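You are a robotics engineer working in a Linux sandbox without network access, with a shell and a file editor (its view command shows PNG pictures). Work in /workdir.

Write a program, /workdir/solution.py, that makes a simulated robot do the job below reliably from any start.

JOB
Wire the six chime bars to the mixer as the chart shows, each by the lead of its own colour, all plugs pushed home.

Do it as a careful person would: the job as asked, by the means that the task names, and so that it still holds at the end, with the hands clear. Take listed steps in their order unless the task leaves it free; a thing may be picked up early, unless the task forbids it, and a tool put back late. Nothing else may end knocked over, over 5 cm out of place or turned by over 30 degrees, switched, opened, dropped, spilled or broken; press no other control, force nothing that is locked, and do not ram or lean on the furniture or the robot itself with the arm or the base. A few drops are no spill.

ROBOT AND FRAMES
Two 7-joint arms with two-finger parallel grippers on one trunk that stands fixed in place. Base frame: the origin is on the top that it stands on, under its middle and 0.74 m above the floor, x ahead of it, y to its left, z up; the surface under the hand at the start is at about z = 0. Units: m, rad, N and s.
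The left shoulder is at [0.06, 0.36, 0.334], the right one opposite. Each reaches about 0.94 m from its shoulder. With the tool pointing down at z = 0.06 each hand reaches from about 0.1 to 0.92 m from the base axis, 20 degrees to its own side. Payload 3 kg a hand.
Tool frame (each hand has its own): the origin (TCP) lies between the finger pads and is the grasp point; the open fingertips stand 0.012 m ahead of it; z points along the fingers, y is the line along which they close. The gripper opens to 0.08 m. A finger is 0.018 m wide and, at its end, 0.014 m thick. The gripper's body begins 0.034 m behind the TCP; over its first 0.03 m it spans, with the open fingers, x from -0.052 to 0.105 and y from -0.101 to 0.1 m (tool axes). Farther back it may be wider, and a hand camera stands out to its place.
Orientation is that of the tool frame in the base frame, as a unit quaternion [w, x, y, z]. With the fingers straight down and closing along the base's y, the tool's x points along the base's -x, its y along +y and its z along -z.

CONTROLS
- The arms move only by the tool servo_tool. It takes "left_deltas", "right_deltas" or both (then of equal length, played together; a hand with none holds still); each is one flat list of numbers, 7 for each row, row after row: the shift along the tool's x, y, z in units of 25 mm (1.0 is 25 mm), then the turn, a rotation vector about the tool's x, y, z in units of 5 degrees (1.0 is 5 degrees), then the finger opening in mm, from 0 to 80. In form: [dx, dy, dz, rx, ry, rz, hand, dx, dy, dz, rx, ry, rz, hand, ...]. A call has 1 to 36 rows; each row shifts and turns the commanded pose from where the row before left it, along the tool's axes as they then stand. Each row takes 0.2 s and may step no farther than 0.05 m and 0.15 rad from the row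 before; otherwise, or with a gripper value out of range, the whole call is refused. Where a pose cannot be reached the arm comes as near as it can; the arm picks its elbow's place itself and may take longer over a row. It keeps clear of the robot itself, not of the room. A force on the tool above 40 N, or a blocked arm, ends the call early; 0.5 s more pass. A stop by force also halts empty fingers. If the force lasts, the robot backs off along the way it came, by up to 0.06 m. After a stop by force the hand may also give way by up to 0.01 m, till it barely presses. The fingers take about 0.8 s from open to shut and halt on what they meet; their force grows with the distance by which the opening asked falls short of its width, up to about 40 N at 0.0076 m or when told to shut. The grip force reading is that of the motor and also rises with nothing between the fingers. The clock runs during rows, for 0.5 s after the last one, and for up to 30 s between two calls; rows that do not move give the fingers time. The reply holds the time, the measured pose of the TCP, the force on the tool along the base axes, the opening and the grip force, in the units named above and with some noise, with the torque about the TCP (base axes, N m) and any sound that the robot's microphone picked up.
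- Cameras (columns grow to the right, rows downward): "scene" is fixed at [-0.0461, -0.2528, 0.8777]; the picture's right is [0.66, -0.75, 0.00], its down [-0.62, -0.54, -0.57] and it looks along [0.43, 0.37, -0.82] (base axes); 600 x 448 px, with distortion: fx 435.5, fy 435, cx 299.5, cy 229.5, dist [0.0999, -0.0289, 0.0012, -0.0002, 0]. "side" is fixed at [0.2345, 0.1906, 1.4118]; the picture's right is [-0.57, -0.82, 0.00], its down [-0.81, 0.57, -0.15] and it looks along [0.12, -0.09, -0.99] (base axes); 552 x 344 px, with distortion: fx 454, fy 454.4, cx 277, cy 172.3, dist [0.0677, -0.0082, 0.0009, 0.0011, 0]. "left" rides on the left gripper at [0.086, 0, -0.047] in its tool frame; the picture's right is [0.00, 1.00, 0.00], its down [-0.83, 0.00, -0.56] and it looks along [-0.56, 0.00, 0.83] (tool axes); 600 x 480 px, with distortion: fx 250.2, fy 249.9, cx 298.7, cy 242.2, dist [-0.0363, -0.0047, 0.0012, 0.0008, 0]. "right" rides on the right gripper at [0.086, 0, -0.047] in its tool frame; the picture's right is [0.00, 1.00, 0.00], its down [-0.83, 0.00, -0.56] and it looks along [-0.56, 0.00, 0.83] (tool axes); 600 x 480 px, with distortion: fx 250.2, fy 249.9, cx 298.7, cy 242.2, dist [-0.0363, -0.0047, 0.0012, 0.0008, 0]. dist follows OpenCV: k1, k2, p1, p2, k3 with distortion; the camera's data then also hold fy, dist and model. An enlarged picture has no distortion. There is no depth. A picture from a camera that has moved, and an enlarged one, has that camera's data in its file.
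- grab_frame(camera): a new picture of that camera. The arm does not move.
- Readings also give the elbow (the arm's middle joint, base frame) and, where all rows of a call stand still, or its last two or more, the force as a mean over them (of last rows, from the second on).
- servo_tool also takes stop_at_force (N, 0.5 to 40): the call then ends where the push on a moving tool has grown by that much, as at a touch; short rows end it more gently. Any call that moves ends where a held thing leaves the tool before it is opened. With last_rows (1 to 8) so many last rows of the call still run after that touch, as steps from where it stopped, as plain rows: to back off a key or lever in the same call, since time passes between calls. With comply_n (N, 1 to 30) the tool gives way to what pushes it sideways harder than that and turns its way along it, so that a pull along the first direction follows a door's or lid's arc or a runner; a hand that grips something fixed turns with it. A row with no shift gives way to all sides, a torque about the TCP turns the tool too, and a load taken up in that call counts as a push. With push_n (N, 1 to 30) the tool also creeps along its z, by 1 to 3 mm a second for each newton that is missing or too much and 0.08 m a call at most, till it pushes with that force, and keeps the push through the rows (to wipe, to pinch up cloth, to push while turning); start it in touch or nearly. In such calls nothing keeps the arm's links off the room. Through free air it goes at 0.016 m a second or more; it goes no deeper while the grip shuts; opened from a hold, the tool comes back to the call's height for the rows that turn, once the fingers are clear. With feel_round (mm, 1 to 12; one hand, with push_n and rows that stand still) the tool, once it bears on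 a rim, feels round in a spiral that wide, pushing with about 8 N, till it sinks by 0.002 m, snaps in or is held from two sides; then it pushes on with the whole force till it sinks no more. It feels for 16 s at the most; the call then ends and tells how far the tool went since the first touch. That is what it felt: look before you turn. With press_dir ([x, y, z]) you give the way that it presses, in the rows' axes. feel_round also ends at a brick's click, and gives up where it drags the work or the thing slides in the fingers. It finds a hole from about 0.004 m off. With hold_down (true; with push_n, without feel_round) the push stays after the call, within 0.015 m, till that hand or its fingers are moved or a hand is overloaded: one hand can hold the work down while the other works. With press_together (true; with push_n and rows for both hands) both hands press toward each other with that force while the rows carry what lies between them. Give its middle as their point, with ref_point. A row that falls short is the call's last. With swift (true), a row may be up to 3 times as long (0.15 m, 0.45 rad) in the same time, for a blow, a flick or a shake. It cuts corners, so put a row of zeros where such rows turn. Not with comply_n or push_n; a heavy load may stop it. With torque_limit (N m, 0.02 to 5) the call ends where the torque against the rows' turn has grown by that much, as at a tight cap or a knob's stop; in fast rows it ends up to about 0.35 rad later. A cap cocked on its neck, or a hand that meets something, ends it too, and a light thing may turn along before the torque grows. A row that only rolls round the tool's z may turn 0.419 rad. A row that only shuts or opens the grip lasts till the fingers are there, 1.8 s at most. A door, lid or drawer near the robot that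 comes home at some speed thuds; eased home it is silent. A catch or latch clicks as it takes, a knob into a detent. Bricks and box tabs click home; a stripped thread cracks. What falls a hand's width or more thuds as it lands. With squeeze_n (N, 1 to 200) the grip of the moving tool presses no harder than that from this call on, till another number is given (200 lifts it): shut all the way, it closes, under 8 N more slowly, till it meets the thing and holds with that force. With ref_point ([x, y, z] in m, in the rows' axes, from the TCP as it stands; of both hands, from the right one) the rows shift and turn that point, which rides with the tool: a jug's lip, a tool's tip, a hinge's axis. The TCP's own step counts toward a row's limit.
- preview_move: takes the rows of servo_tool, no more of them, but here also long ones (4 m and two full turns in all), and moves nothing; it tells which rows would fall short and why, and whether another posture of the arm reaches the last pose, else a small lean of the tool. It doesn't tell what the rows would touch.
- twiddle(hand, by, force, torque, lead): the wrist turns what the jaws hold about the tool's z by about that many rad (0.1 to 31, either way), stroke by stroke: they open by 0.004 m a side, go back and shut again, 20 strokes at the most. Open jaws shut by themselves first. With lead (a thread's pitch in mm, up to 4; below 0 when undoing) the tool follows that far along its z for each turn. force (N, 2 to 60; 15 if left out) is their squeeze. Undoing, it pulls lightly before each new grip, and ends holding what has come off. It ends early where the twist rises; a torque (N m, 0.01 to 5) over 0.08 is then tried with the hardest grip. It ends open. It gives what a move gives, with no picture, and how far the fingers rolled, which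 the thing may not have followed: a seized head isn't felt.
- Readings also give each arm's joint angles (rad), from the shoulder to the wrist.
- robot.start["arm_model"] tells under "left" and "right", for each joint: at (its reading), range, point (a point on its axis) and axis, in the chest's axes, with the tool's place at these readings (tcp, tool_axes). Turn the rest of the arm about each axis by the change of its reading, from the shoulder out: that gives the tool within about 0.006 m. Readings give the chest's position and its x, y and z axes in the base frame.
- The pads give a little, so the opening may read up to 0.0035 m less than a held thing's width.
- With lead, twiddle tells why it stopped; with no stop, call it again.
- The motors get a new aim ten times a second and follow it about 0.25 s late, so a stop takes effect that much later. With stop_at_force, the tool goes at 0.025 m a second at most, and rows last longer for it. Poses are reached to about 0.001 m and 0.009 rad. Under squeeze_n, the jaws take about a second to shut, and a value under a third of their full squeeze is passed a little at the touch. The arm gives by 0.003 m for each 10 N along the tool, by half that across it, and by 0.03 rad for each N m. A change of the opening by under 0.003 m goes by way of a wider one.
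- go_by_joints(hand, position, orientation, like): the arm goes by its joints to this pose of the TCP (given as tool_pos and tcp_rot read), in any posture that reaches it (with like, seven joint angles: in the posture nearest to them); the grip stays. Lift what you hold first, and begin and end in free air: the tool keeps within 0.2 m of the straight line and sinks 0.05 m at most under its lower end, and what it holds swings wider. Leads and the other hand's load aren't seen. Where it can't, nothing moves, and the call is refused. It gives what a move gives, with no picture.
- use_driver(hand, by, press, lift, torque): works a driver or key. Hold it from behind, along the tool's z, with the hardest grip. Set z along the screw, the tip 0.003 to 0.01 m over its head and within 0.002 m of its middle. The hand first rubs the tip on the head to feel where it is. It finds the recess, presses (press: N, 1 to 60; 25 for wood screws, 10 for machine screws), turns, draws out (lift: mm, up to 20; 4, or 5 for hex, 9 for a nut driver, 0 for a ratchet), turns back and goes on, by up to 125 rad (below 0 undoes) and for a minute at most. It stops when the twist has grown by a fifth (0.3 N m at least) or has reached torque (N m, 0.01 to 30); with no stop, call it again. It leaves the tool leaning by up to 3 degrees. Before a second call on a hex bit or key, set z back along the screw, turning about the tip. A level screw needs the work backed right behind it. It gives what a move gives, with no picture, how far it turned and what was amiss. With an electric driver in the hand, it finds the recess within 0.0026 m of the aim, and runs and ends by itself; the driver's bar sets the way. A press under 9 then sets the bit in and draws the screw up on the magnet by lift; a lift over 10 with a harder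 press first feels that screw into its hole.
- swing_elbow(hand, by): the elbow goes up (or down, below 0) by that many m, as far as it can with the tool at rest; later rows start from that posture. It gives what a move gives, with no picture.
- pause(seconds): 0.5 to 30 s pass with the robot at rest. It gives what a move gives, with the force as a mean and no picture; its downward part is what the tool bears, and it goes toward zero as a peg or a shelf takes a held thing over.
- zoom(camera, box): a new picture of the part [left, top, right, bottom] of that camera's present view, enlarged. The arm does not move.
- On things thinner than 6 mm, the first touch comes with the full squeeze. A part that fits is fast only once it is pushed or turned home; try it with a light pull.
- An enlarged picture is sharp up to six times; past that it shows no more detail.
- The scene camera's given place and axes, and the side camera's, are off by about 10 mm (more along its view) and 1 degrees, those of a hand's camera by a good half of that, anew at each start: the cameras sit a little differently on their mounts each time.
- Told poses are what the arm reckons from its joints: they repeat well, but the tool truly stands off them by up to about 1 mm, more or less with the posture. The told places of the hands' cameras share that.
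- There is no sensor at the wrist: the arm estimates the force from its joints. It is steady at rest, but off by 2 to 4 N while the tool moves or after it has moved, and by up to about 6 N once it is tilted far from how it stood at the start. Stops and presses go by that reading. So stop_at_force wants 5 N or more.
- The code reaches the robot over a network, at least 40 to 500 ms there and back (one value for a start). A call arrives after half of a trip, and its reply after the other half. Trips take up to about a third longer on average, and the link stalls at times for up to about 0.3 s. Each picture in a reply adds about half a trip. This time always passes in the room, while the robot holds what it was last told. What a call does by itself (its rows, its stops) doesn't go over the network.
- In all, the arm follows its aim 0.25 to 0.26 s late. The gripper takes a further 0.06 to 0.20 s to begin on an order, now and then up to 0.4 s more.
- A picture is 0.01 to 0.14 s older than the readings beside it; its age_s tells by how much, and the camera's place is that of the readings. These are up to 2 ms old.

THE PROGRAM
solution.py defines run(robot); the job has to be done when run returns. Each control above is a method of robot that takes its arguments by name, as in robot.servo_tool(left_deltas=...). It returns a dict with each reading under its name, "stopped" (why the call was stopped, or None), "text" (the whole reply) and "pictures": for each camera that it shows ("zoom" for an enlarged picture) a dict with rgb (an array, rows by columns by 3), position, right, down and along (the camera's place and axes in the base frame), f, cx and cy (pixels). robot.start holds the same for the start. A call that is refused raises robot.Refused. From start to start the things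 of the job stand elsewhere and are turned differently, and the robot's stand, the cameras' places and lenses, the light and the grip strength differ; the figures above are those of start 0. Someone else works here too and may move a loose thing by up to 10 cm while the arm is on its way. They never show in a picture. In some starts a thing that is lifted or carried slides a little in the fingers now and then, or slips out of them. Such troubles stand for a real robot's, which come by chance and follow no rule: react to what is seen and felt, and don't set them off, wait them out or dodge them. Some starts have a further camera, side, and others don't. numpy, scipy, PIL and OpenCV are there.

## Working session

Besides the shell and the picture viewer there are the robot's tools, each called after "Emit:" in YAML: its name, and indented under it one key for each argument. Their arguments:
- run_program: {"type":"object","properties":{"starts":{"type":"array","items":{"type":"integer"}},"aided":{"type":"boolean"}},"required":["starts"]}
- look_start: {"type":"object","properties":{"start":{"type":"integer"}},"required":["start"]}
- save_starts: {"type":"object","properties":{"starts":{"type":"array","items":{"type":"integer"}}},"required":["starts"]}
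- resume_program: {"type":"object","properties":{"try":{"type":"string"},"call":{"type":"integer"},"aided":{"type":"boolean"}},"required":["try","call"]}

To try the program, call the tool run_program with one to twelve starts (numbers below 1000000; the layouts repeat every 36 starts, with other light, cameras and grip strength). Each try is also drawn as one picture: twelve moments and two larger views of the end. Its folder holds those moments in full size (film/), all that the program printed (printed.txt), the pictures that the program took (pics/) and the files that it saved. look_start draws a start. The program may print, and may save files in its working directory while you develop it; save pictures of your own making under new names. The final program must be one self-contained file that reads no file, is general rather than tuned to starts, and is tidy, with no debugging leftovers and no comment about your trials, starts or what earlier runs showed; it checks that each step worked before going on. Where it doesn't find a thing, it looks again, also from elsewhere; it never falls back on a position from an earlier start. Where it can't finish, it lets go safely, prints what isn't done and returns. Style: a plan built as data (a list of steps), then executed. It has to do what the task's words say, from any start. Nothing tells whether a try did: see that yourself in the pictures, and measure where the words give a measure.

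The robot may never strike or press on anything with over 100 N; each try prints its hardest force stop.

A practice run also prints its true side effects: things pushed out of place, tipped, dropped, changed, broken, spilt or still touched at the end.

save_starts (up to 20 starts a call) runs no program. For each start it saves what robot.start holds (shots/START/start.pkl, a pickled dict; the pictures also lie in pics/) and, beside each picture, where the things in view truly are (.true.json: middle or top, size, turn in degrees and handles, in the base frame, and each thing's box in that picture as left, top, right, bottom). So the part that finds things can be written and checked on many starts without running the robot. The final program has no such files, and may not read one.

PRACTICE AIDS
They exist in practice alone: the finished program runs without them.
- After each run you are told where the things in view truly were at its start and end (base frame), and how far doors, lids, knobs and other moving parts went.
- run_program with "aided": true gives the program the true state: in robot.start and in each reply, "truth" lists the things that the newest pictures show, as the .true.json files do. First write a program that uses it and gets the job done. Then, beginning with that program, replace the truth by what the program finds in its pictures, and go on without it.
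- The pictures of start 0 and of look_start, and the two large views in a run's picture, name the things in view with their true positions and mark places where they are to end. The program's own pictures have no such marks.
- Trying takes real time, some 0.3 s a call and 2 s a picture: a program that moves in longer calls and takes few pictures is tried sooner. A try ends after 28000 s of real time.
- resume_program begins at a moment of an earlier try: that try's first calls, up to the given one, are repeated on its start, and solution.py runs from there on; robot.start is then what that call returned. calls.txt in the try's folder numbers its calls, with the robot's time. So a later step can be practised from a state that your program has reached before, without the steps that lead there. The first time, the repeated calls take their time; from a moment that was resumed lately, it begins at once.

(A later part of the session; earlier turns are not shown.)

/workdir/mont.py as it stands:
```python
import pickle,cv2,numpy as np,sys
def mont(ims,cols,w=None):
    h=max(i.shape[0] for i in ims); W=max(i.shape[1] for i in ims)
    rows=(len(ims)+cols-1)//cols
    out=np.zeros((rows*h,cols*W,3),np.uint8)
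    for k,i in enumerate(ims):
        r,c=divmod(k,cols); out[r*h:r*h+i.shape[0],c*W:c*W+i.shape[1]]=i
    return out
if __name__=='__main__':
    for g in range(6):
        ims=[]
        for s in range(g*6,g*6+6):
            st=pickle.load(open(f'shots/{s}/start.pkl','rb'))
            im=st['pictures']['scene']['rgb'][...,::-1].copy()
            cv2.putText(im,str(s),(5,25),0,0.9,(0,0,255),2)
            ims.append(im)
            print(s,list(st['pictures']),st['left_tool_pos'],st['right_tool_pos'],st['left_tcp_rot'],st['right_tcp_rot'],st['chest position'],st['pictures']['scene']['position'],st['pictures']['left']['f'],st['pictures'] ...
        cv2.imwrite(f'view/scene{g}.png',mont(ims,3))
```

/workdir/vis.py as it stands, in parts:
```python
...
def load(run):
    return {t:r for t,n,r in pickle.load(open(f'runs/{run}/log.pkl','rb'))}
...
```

View /workdir/view/a.png

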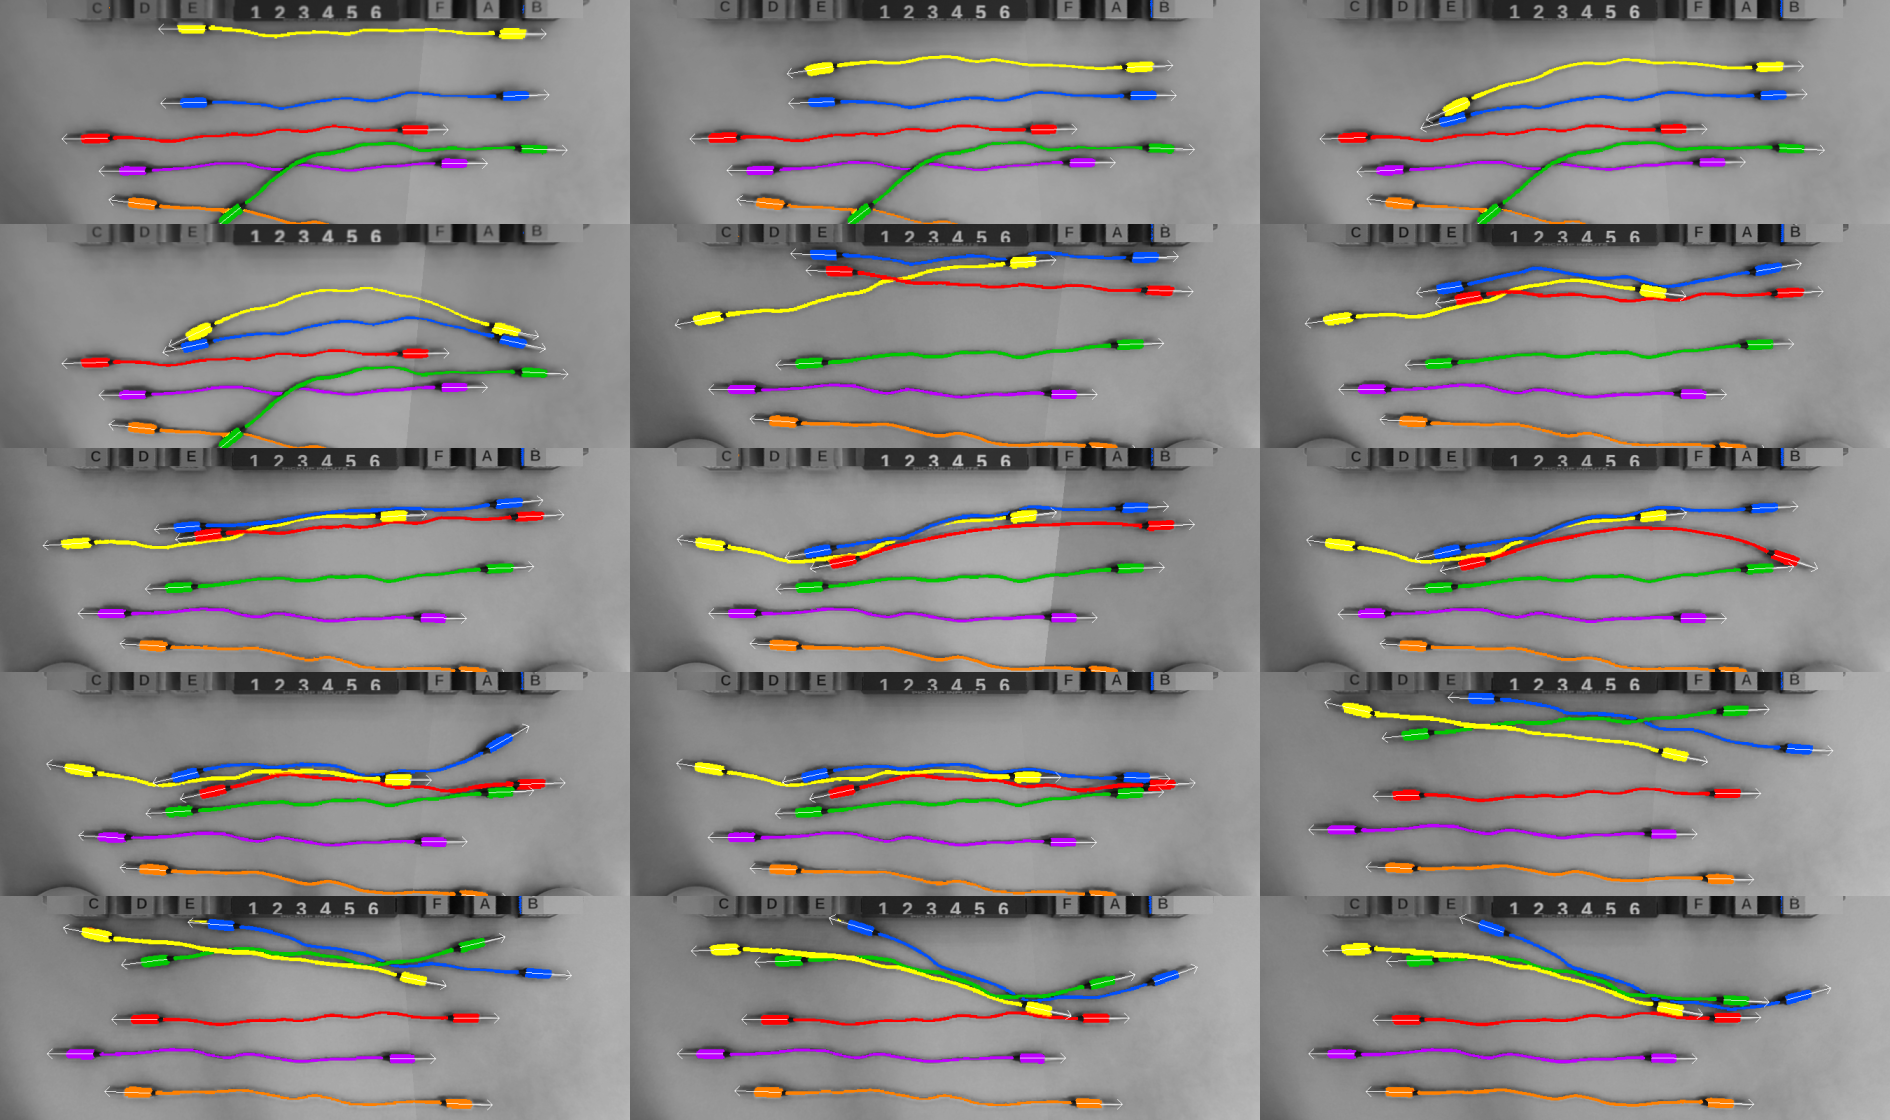

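```bash
cd /workdir && cat exp/e3.py | head -70; python3 - <<'E'
import pickle,numpy as np
L=pickle.load(open('runs/006_start0/log.pkl','rb'))
for t,n,r in L:
    if 'clock' in r:
        h='left' if np.linalg.norm(np.array(r['left_tool_pos'])[2])<0.2 else 'right'
        print(t,n,r['clock'],h,r[h+'_tool_pos'],r[h+'_wrist_force'],r[h+'_grip_width'],[ (k,r[k]) for k in r if k not in ('pictures','text','clock') and not k.startswith(('left','right','chest')) and r[k]])
for t,n,r in L:
    if 'first touch' in r['text']: print('\n'.join(l for l in r['text'].split('\n') if not l.startswith(('left_','right_','chest'))))
E
```

```text
def plugs(b,colour,truth):
    P=[np.array(t['centre']) for t in truth if t['name']==colour+' jack plug']
    C=np.array([t['corners'] for t in truth if t['name']==colour+' pickup lead'][0])
    out=[]
    for p in P:
        c=C[np.argmin(np.linalg.norm(C-p,axis=1))]; d=p-c; d[2]=0; d/=np.linalg.norm(d); out.append((p-0.0105*d,d))
    return sorted(out,key=lambda a:-a[0][1])
def scene(b,tag): return b.call('zoom',tag,camera='scene',box=[120,120,480,410])
def do(b,h,c,d,sock,tag,mode):
    yaw=np.degrees(np.arctan2(d[1],d[0])); g=c-0.005*d; g[2]=0.014
    b.move(h,[(g+[0,0,0.1],ori(yaw))],grip=30,still=1)
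    b.call('grab_frame',tag+'_above',camera=h)
    b.move(h,[(g+[0,0,0.02],ori(yaw))],still=1)
    b.move(h,[(g,ori(yaw))],step=0.01,still=1)
    b.call('grab_frame',tag+'_down',camera=h)
    b.move(h,[(g,ori(yaw))],grip=0,still=4)
    b.call('zoom',tag+'_held0',camera=h,box=[225,300,375,470])
    b.move(h,[(g+[0,0,0.06],ori(yaw))],step=0.02,still=1)
    scene(b,tag+'_s1')
    pre=np.array([0.46-0.0525-0.02,sock,0.042])
    b.move(h,[(pre+[-0.03,0,0.03],ori(0)),(pre,ori(0))],step=0.025,turn=0.1,still=2)
    b.move(h,[(pre,ori(0))],still=2)
    scene(b,tag+'_s2')
    b.call('grab_frame',tag+'_pre',camera=h)
    b.call('zoom',tag+'_prez',camera=h,box=[225,300,375,470])
    if mode==0:
        r=b.move(h,[(pre+[0.056,0,0],ori(0))],step=0.004,stop_at_force=25); print(r['text'])
    else:
        b.move(h,[(pre+[0.018,0,0],ori(0))],step=0.01)
        r=b.call('servo_tool',None,**{h+'_deltas':[0]*6+[0]},push_n=20,feel_round=4,press_dir=[-1,0,0]); print(r['text'])
    b.call('zoom',tag+'_in',camera=h,box=[225,300,375,470])
    r=b.move(h,[b.pose(h)],grip=24,still=3)
    p,R=b.pose(h)
    b.move(h,[(p+[0,0,0.06],R)],step=0.02,still=1)
    b.call('grab_frame',tag+'_after',camera=h)
    b.move(h,[([0.3,0.45 if h=='left' else -0.4,0.3],ori())])
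    return scene(b,tag+'_s3')
def run(robot):
    b=Bot(robot)
    b.move('left',[([0.35,0.45,0.3],ori())])
    b.move('right',[([0.35,-0.2,0.25],ori())])
    r=scene(b,'s0')
    P=plugs(b,'orange',r['truth']); print(P)
    r=do(b,'right',*P[1],0.1-0.0175,'A',0)
    P=plugs(b,'orange',r['truth']); print(P)
    r=do(b,'left',*P[0],0.35,'B',1)
    P=plugs(b,'orange',r['truth']); print(P)
    b.save()
```

```bash
cd /workdir && python3 - <<'E'
import pickle,numpy as np
L=pickle.load(open('runs/006_start0/log.pkl','rb'))
print(len(L),[ (t,n) for t,n,r in L][:50])
E
grep -v '^left_\|^right_\|^chest' runs/006_start0/printed.txt | cut -c1-420 | head -70
```

```text
21 [('s0', 'zoom'), ('A_above', 'grab_frame'), ('A_down', 'grab_frame'), ('A_held0', 'zoom'), ('A_s1', 'zoom'), ('A_s2', 'zoom'), ('A_pre', 'grab_frame'), ('A_prez', 'zoom'), ('A_in', 'zoom'), ('A_after', 'grab_frame'), ('A_s3', 'zoom'), ('B_above', 'grab_frame'), ('B_down', 'grab_frame'), ('B_held0', 'zoom'), ('B_s1', 'zoom'), ('B_s2', 'zoom'), ('B_pre', 'grab_frame'), ('B_prez', 'zoom'), ('B_in', 'zoom'), ('B_after', 'grab_frame'), ('B_s3', 'zoom')]
servo_tool None real 1.1 clock 1.9 stopped None []
   at [0.3493, 0.4494, 0.2994] want [0.35 0.45 0.3 ] F [-0.5, 1.3, -1.0] w 0.08 0.1 q [-0.126, -0.787, -0.175, 2.843, -0.136, 1.079, -0.187]
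servo_tool None real 1.5 clock 4.1 stopped None []
   at [0.3494, -0.2007, 0.2496] want [ 0.35 -0.2   0.25] F [0.5, 2.2, 0.5] w 0.08 0.0 q [0.38, -0.583, 0.134, 2.859, 0.096, 0.859, 0.431]
zoom s0 real 0.9 clock None stopped None ['zoom']
[(array([0.295 , 0.4515, 0.007 ]), array([0., 1., 0.])), (array([ 0.297 , -0.0035,  0.007 ]), array([ 0., -1.,  0.]))]
servo_tool None real 2.2 clock 8.3 stopped None []
   at [0.2978, 0.0015, 0.1134] want [0.297  0.0015 0.114 ] F [0.0, 0.6, -0.7] w 0.0295 0.1 q [-0.86, -0.353, 1.953, 2.58, 0.682, 0.536, 2.072]
grab_frame A_above real 1.1 clock None stopped None ['right']
servo_tool None real 0.7 clock 9.8 stopped None []
   at [0.2961, 0.0019, 0.034] want [0.297  0.0015 0.034 ] F [-0.2, 1.9, 0.2] w 0.0295 0.0 q [-1.112, -0.607, 2.292, 2.485, 1.134, 0.492, 1.77]
servo_tool None real 0.6 clock 11.3 stopped None []
   at [0.2974, 0.0017, 0.0142] want [0.297  0.0015 0.014 ] F [-1.1, 2.2, -1.1] w 0.0295 0.0 q [-1.166, -0.661, 2.356, 2.454, 1.213, 0.483, 1.712]
grab_frame A_down real 0.8 clock None stopped None ['right']
servo_tool None real 1.6 clock 13.3 stopped None []
   at [0.2973, 0.0017, 0.0141] want [0.297  0.0015 0.014 ] F [-0.9, 1.7, -0.1] w 0.0126 40.1 q [-1.166, -0.66, 2.358, 2.456, 1.213, 0.482, 1.703]
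zoom A_held0 real 1.0 clock None stopped None ['zoom']
servo_tool None real 2.2 clock 15.1 stopped None []
   at [0.2966, 0.0014, 0.0741] want [0.297  0.0015 0.074 ] F [-0.9, 1.8, -1.8] w 0.0126 40.3 q [-0.972, -0.513, 2.117, 2.534, 0.958, 0.536, 1.894]
zoom A_s1 real 1.0 clock None stopped None ['zoom']
servo_tool None real 7.6 clock 20.0 stopped None []
   at [0.3872, 0.0824, 0.0425] want [0.3875 0.0825 0.042 ] F [-0.5, 1.4, -0.6] w 0.0126 40.0 q [-1.534, -0.66, 2.519, 2.147, 0.745, 0.56, 0.429]
servo_tool None real 1.5 clock 21.3 stopped None []
   at [0.388, 0.0831, 0.0424] want [0.3875 0.0825 0.042 ] F [-0.4, 2.0, -0.5] w 0.0126 39.9 q [-1.536, -0.661, 2.519, 2.143, 0.745, 0.564, 0.429]
zoom A_s2 real 0.8 clock None stopped None ['zoom']
grab_frame A_pre real 0.8 clock None stopped None ['right']
zoom A_prez real 0.7 clock None stopped None ['zoom']
servo_tool None real 5.3 clock 25.6 stopped None []
   at [0.4378, 0.0829, 0.0424] want [0.4435 0.0825 0.042 ] F [-21.2, -5.8, 8.2] w 0.0126 41.0 q [-1.614, -0.733, 2.499, 2.028, 0.742, 0.628, 0.379]
clock: 25.6
right joints allow a turn about the tool's z of: [1.92, -4.189]
heard: snap
zoom A_in real 1.1 clock None stopped None ['zoom']
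servo_tool None real 1.7 clock 28.5 stopped None []
   at [0.4378, 0.0828, 0.0424] want [0.4378 0.0829 0.0424] F [-0.9, 1.8, -0.7] w 0.0236 0.1 q [-1.613, -0.733, 2.498, 2.028, 0.744, 0.63, 0.377]
servo_tool None real 0.6 clock 30.0 stopped None []
   at [0.4434, 0.0829, 0.1019] want [0.4378 0.0828 0.1024] F [-0.7, 1.9, -0.4] w 0.0236 0.0 q [-1.531, -0.628, 2.381, 2.054, 0.66, 0.71, 0.422]
grab_frame A_after real 0.8 clock None stopped None ['right']
servo_tool None real 1.6 clock 33.9 stopped None []
   at [0.2998, -0.4001, 0.301] want [ 0.3 -0.4  0.3] F [0.1, 3.1, 0.3] w 0.0236 0.1 q [-2.423, 1.417, 2.379, 2.909, -0.754, 1.58, 0.557]
zoom A_s3 real 0.9 clock None stopped None ['zoom']
[(array([0.29340098, 0.4475171 , 0.007     ]), array([0.05704979, 0.99837133, 0.        ])), (array([0.44250428, 0.08270012, 0.036     ]), array([0.99959209, 0.02855977, 0.        ]))]
servo_tool None real 1.8 clock 37.7 stopped None []
   at [0.3038, 0.4449, 0.148] want [0.2931 0.4425 0.114 ] F [0.5, 0.6, -0.5] w 0.0299 0.0 q [-1.321, -1.724, 1.511, 3.033, 1.529, 1.726, 0.037]
grab_frame B_above real 0.7 clock None stopped None ['left']
servo_tool None real 0.5 clock 38.9 stopped None []
   at [0.3038, 0.4443, 0.1297] want [0.2931 0.4425 0.034 ] F [1.3, 0.5, -1.2] w 0.0299 0.1 q [-1.316, -1.724, 1.599, 3.033, 1.611, 1.728, 0.08]
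servo_tool None real 1.7 clock 42.1 stopped None []
   at [0.2927, 0.4432, 0.014] want [0.2931 0.4425 0.014 ] F [1.1, -0.5, 0.1] w 0.0299 0.1 q [-1.477, -1.307, 2.037, 2.958, 1.984, 1.229, 0.213]
grab_frame B_down real 1.0 clock None stopped None ['left']
servo_tool None real 1.4 clock 44.1 stopped None []
   at [0.2936, 0.4428, 0.0138] want [0.2931 0.4425 0.014 ] F [0.7, -0.2, 0.5] w 0.0128 40.2 q [-1.475, -1.307, 2.035, 2.957, 1.983, 1.227, 0.215]
zoom B_held0 real 0.8 clock None stopped None ['zoom']
servo_tool None real 2.8 clock 46.2 stopped None []
   at [0.2939, 0.443, 0.0749] want [0.2931 0.4425 0.074 ] F [0.4, 1.0, -0.4] w 0.0128 40.0 q [-1.396, -1.056, 1.703, 3.032, 1.639, 1.049, 0.243]
zoom B_s1 real 0.8 clock None stopped None ['zoom']
servo_tool None real 8.2 clock 51.2 stopped None []
   at [0.387, 0.3493, 0.0409] want [0.3875 0.35   0.042 ] F [0.5, 0.2, -0.2] w 0.0128 40.5 q [-1.381, -1.126, 1.878, 2.763, 1.681, 1.042, -0.958]
servo_tool None real 2.0 clock 52.5 stopped None []
   at [0.3877, 0.3503, 0.0423] want [0.3875 0.35   0.042 ] F [-0.1, 0.3, 0.0] w 0.0128 40.4 q [-1.382, -1.124, 1.871, 2.763, 1.676, 1.044, -0.967]
zoom B_s2 real 0.7 clock None stopped None ['zoom']
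grab_frame B_pre real 0.9 clock None stopped None ['left']
zoom B_prez real 0.8 clock None stopped None ['zoom']
servo_tool None real 1.8 clock 54.4 stopped None []
   at [0.4059, 0.3503, 0.0421] want [0.4055 0.35   0.042 ] F [-0.6, -0.1, 0.1] w 0.0128 39.8 q [-1.44, -1.136, 1.871, 2.709, 1.646, 1.058, -0.963]
servo_tool None real 8.6 clock 59.7 stopped stopped in row 1 (left hand): it sank and bears again, or is held from two sides; the commanded pose is now the measured one []
clock: 59.7
left joints allow a turn about the tool's z of: [2.618, -2.967]
the left tool went since the first touch: [0.0269, -0.0002, 0.0007]
heard: snap
```

```bash
cd /workdir && python3 - <<'E'
import pickle
st,log=pickle.load(open('runs/009_start6/log.pkl','rb'))
print([k for k in log[35][2]]); print(log[35][2]['text'])
import collections
d=collections.defaultdict(list); prev=0
for n,k,r,t in log:
    if isinstance(r,dict): d[n].append(t)
for n in d: print(n,len(d[n]),sum(d[n])/len(d[n]))
print(st['arm_model']['left']['range'])
E
cat runs/009_start6/calls.txt | sed -n 28,56p | cut -c1-60 | tr '\n' ';'
```

```text
['stopped', 'text', 'clock', 'left_tool_pos', 'left_tcp_rot', 'left_wrist_force', 'left_torque', 'left_grip_width', 'left_finger_force', 'left_joint angles', 'left_elbow', 'right_tool_pos', 'right_tcp_rot', 'right_wrist_force', 'right_torque', 'right_grip_width', 'right_finger_force', 'right_joint angles', 'right_elbow', "left joints allow a turn about the tool's z of", 'chest position', 'chest axes', 'stopped in row 8 (left hand)', 'pictures']
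clock: 52.3
left_tool_pos: [0.4575, 0.1362, 0.0155]
left_tcp_rot: [0.001, 0.953, -0.002, 0.302]
left_wrist_force: [-0.2, -0.3, 0.4]
left_torque: [0.15, 0.0, 0.08]
left_grip_width: 0.0
left_finger_force: 19.4
left_joint angles: [0.321, 0.464, 0.173, 2.424, -2.306, 0.452, -0.431]
left_elbow: [0.259, 0.2791, 0.58]
right_tool_pos: [0.3327, -0.5461, 0.5498]
right_tcp_rot: [-0.001, 0.296, 0.955, 0.0]
right_wrist_force: [-1.6, 1.7, 0.9]
right_torque: [-0.27, -0.01, 0.12]
right_grip_width: 0.0799
right_finger_force: 0.0
right_joint angles: [-0.579, -0.667, -0.012, 2.129, -0.007, 1.681, 0.01]
right_elbow: [-0.05, -0.29, 0.6331]
left joints allow a turn about the tool's z of: [4.189, -3.491]
chest position: [0.0001, -0.0001, 0.3339]
chest axes: [[1.0, 0.0, 0.0], [0.0, 1.0, 0.0], [0.0, 0.0, 1.0]]
stopped in row 8 (left hand): the force on the tool changed by as much as was asked; the commanded pose now lies on the row's line, as far along as the tool got
servo_tool 26 1.2924495201844435
go_by_joints 18 1.2961768044365778
pause 11 0.6151968132365834
grab_frame 2 1.3690357208251953
zoom 19 0.7418367235284102
[[-2.86234, 2.86234], [-1.72788, 1.72788], [-2.86234, 2.86234], [0.10472, 3.03687], [-2.86234, 2.86234], [-0.57596, 3.12414], [-3.64774, 2.07694]]
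28 36.7 s zoom;29 39.4 s go_by_joints;30 40.5 s pause;31 40.6 s zoom;32 40.9 s zoom;33 45.4 s go_by_joints;34 46.9 s servo_tool;35 49.9 s servo_tool;36 52.3 s servo_tool;37 53.1 s servo_tool;38 56.0 s servo_tool;39 56.1 s zoom;40 57.8 s servo_tool;41 59.8 s go_by_joints;42 60.8 s servo_tool;43 63.8 s servo_tool;44 66.0 s servo_tool;45 66.9 s servo_tool;46 69.8 s servo_tool;47 69.9 s zoom;48 71.7 s servo_tool;49 74.0 s go_by_joints;50 75.1 s pause;51 75.2 s zoom;52 75.4 s zoom;53 79.2 s go_by_joints;54 80.2 s servo_tool;55 83.2 s servo_tool;56 85.5 s servo_tool;
```

```bash
cd /workdir && python3 - <<'E'
from lib import *
fs=['runs/009_start6/film/'+f for f in sorted(os.listdir('runs/009_start6/film'))]; print(fs)
ims=[cv2.imread(f) for f in fs]
cv2.imwrite('view/a.png',mont(ims[4:10],3))
E
```

```text
['runs/009_start6/film/00_0s.png', 'runs/009_start6/film/01_13s.png', 'runs/009_start6/film/02_18s.png', 'runs/009_start6/film/03_32s.png', 'runs/009_start6/film/04_45s.png', 'runs/009_start6/film/05_58s.png', 'runs/009_start6/film/06_64s.png', 'runs/009_start6/film/07_75s.png', 'runs/009_start6/film/08_86s.png', 'runs/009_start6/film/09_101s.png', 'runs/009_start6/film/10_108s.png', 'runs/009_start6/film/11_117s.png']
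```

View /workdir/view/a.png

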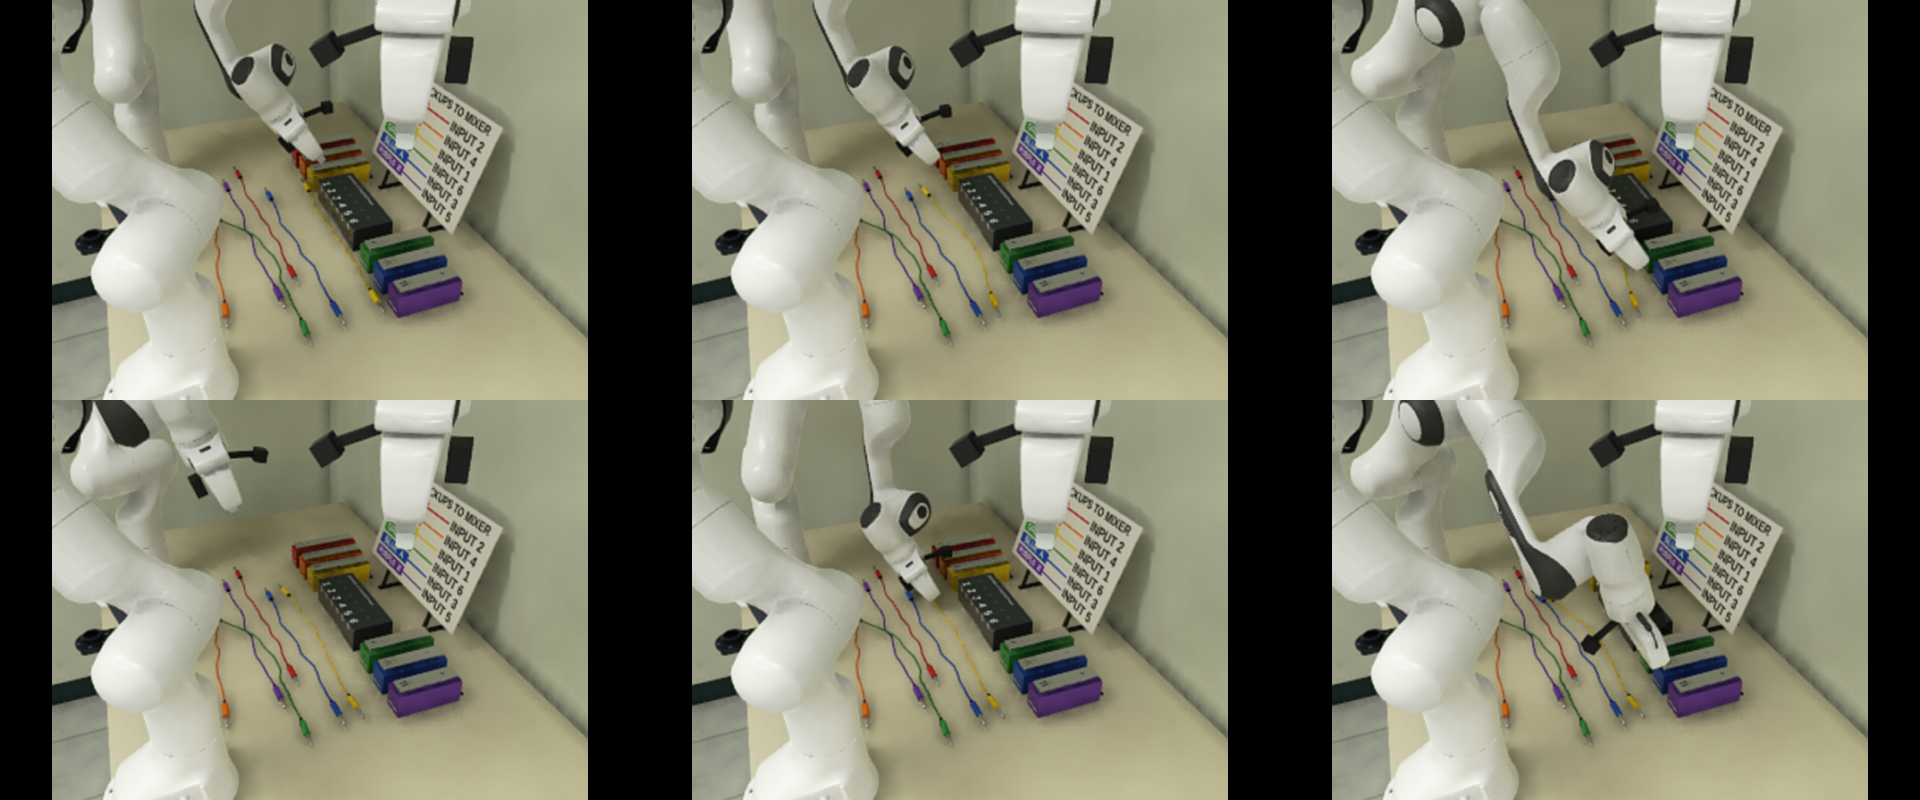

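```bash
cd /workdir && ls && wc -l src/*.py && cat mk.sh && cat src/a_head.py src/b_view.py
```

```text
__pycache__
cal1.py
exp
lib.py
mk.sh
mont.py
pics
rows.pkl
runs
shots
solution.py
src
start0
view
vis.py
   90 src/a_head.py
  105 src/b_view.py
  165 src/c_arm.py
  142 src/d_row.py
   41 src/dev.py
  184 src/e_leads.py
  119 src/f_scene.py
  846 total
#!/bin/bash
cd /workdir; cat src/[a-z]_*.py "$@" src/dev.py > solution.py; python3 -m py_compile solution.py && date
"""Wire six chime bars to the mixer as the chart shows, each by the lead of its own colour.

The hand cameras find the row of bars, calibrate themselves on the mixer and read the chart.
Leads that lie too near the row for the hand are raked out; then each plug is picked up,
measured in the fingers, pushed into its socket and checked.
"""
from dataclasses import dataclass, replace

import cv2
import numpy as np
from scipy import ndimage
from scipy.optimize import least_squares, linear_sum_assignment
from scipy.spatial.transform import Rotation

HANDS = ("left", "right")
OTHER, SIDE = {"left": "right", "right": "left"}, {"left": 1, "right": -1}
COLOURS = ("red", "orange", "yellow", "green", "blue", "purple")
HUES = np.array([9.0, 27.0, 50.0, 115.0, 223.0, 272.0])
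SATURATIONS = np.array([0.48, 0.56, 0.52, 0.30, 0.28, 0.23])
UP = np.array([0.0, 0.0, 1.0])

# The row, in its own frame: u into the sockets, v to the left, z up from the table.
SOCKET_Z, SOCKET_RING = 0.035, 0.0042
INPUT_V = (2.5 - np.arange(6)) * 0.035
BAR_V = np.array([0.32, 0.25, 0.18, -0.18, -0.25, -0.32])
BAR_HALF, MIXER_HALF, ROW_HALF = 0.023, 0.1175, 0.343
ROW_TOP, ROW_DEPTH, MIXER_DEPTH = 0.064, 0.18, 0.097
LAMP_U, LAMP_RADIUS = 0.0508, 0.0037

# A lead.
BARREL_LENGTH, BARREL_RADIUS = 0.035, 0.007
PIN_LENGTH, RELIEF_LENGTH = 0.030, 0.009
CABLE_LENGTH, CABLE_RADIUS = 0.41, 0.0023

# The hand, in its tool frame.
CAMERA_AT = np.array([0.086, 0.0, -0.0465])
CAMERA_AXES = np.array([[0.0, 1.0, 0.0], [-0.827, 0.0, -0.562], [-0.562, 0.0, 0.827]])
FINGERTIP, FINGER_HALF_WIDTH, FINGER_THICK = 0.012, 0.009, 0.014


class Setback(Exception):
    """A step did not work out."""


# ---------------------------------------------------------------- geometry

def unit(v):
    return np.asarray(v, float) / np.linalg.norm(v)


def wrap(angle):
    return (angle + np.pi) % (2 * np.pi) - np.pi


def heading(yaw):
    return np.array([np.cos(yaw), np.sin(yaw), 0.0])


def turn(vector):
    return Rotation.from_rotvec(vector).as_matrix()


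def attitude(yaw, pitch=0.0):
    """Tool axes with the fingers down, the camera looking along yaw, the fingertips swung ahead by pitch."""
    return turn([0, 0, yaw]) @ turn([0, -pitch, 0]) @ np.diag([-1.0, 1.0, -1.0])


def plane_points(origin, right, down, columns, rows, step):
    a = np.arange(columns[0], columns[1] + step / 2, step)
    b = np.arange(rows[0], rows[1] + step / 2, step)
    return np.asarray(origin) + a[None, :, None] * np.asarray(right) + b[:, None, None] * np.asarray(down)


@dataclass
class Row:
    """Where the row stands: the middle of the mixer's front, and the way the sockets lead."""
    x: float
    y: float
    yaw: float

    @property
    def axes(self):
        return turn([0, 0, self.yaw])

    def to_base(self, u, v, z):
        return np.stack(np.broadcast_arrays(u, v, z), -1) @ self.axes.T + [self.x, self.y, 0]

    def to_row(self, points):
        return (np.asarray(points) - [self.x, self.y, 0]) @ self.axes


# ---------------------------------------------------------------- pictures

class View:
    """A picture with its camera; mount is the camera's offset (shift, turn) from its told place."""

    def __init__(self, picture, hand, mount):
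        self.rgb, self.hand = picture["rgb"], hand
        self.told_at = np.array(picture["position"], float)
        left, _, right = np.linalg.svd(np.array([picture[k] for k in ("right", "down", "along")], float))
        self.told_axes = left @ right
        self.focal = np.array([picture["f"], picture.get("fy", picture["f"])], float)
        self.centre = np.array([picture["cx"], picture["cy"]], float)
        self.dist = np.array(picture.get("dist", np.zeros(5)), float)
        self.remount(mount)

    def remount(self, mount):
        self.at = self.told_at + mount[:3] @ self.told_axes
        self.axes = turn(mount[3:]).T @ self.told_axes

    def project(self, points):
        local = (np.asarray(points) - self.at) @ self.axes.T
        depth = np.maximum(local[..., 2], 1e-3)
        x, y = local[..., 0] / depth, local[..., 1] / depth
        k1, k2, p1, p2, k3 = self.dist
        r = np.minimum(x * x + y * y, 4.0)
        gain = 1 + r * (k1 + r * (k2 + r * k3))
        bent = [x * gain + 2 * p1 * x * y + p2 * (r + 2 * x * x), y * gain + p1 * (r + 2 * y * y) + 2 * p2 * x * y]
        return np.stack(bent, -1) * self.focal + self.centre

    def rays(self, pixels):
        flat = (np.asarray(pixels, float).reshape(-1, 1, 2) - self.centre) / self.focal
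        flat = cv2.undistortPoints(flat, np.eye(3), self.dist).reshape(-1, 2)
        return np.c_[flat, np.ones(len(flat))] @ self.axes

    def on_plane(self, pixels, point, normal):
        rays = self.rays(pixels)
        return self.at + rays * (np.dot(point - self.at, normal) / (rays @ normal))[:, None]

    def shows(self, points, margin=2):
        pixels = self.project(points)
        return np.all((pixels >= margin) & (pixels < np.array(self.rgb.shape[1::-1]) - 1 - margin), axis=-1)

    def sample(self, points, image=None, how=cv2.INTER_LINEAR):
        """The picture (or a map of its size) at a grid of points of the room."""
        pixels = np.clip(self.project(points), -9, 9999).astype(np.float32)
        return cv2.remap(self.rgb if image is None else image, pixels[..., 0], pixels[..., 1], how)


def white_gain(pixels):
    """Channel gains that give the plain table in these pixels a standard pale tint."""
    pixels = pixels.reshape(-1, 3).astype(np.float32)
    top = pixels.max(1)
    plain = pixels[(pixels.min(1) > 0.55 * top) & (top > 0.6 * np.median(top)) & (top < 250)]
    table = np.median(plain if len(plain) > 100 else pixels, axis=0) + 1
    return (np.array([0.72, 0.70, 0.61]) / table).astype(np.float32)


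def paint_labels(rgb, gain):
    """For each pixel the index of the lead colour that it shows, or -1."""
    hsv = cv2.cvtColor(cv2.GaussianBlur(rgb.astype(np.float32) * gain, (0, 0), 0.6), cv2.COLOR_RGB2HSV)
    hue, saturation, value = hsv[..., 0], hsv[..., 1], hsv[..., 2]
    off = np.abs((hue[..., None] - HUES.astype(np.float32) + 180) % 360 - 180)
    label = off.argmin(-1)
    vivid = (saturation > SATURATIONS[label]) & (saturation * value > 0.09) & (off.min(-1) < 30)
    return np.where(vivid, label, -1).astype(np.int8)


def best_peak(scores):
    """Sub-pixel (column, row) and height of the highest inner peak of a map."""
    inner = scores[1:-1, 1:-1]
    j, i = np.add(np.unravel_index(inner.argmax(), inner.shape), 1)

    def vertex(a, b, c):
        return float(np.clip(0.5 * (a - c) / min(a - 2 * b + c, -1e-9), -1, 1))

    return np.array([i + vertex(*scores[j, i - 1:i + 2]), j + vertex(*scores[j - 1:j + 2, i])]), scores[j, i]


def mark_scores(view, points, step, kind):
    """How well a round mark fits at each point of a grid: a mixer lamp, or a socket's bright ring."""
    image = view.sample(points).astype(np.float32)
    n = int(round(0.006 / step))
    radius = np.hypot(*np.mgrid[-n:n + 1, -n:n + 1]) * step
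    if kind == "lamp":
        signal = image[..., 1] - (image[..., 0] + image[..., 2]) / 2
        pattern = 1 / (1 + np.exp((radius - LAMP_RADIUS) / 0.0004))
    elif kind == "ring":
        signal = image.mean(2)
        pattern = np.exp(-((radius - SOCKET_RING) / 0.0006) ** 2)
    else:
        signal = image.max(2) - image.min(2)
        pattern = 1 / (1 + np.exp((SOCKET_RING + 0.0003 - radius) / 0.0004))
    scores = cv2.matchTemplate(signal, pattern.astype(np.float32), cv2.TM_CCOEFF_NORMED)
    return np.pad(np.nan_to_num(scores), n)


def find_mark(view, near, right, down, kind, reach):
    """The point of a plane, within reach of near, at which the view shows that mark; or None."""
    step, half = 0.00025, reach + 0.0065
    points = plane_points(near, right, down, (-half, half), (-half, half), step)
    (i, j), score = best_peak(mark_scores(view, points, step, kind))
    found = points[0, 0] + step * (i * right + j * down)
    return found if score > 0.55 and view.shows(found, 8) else None
```

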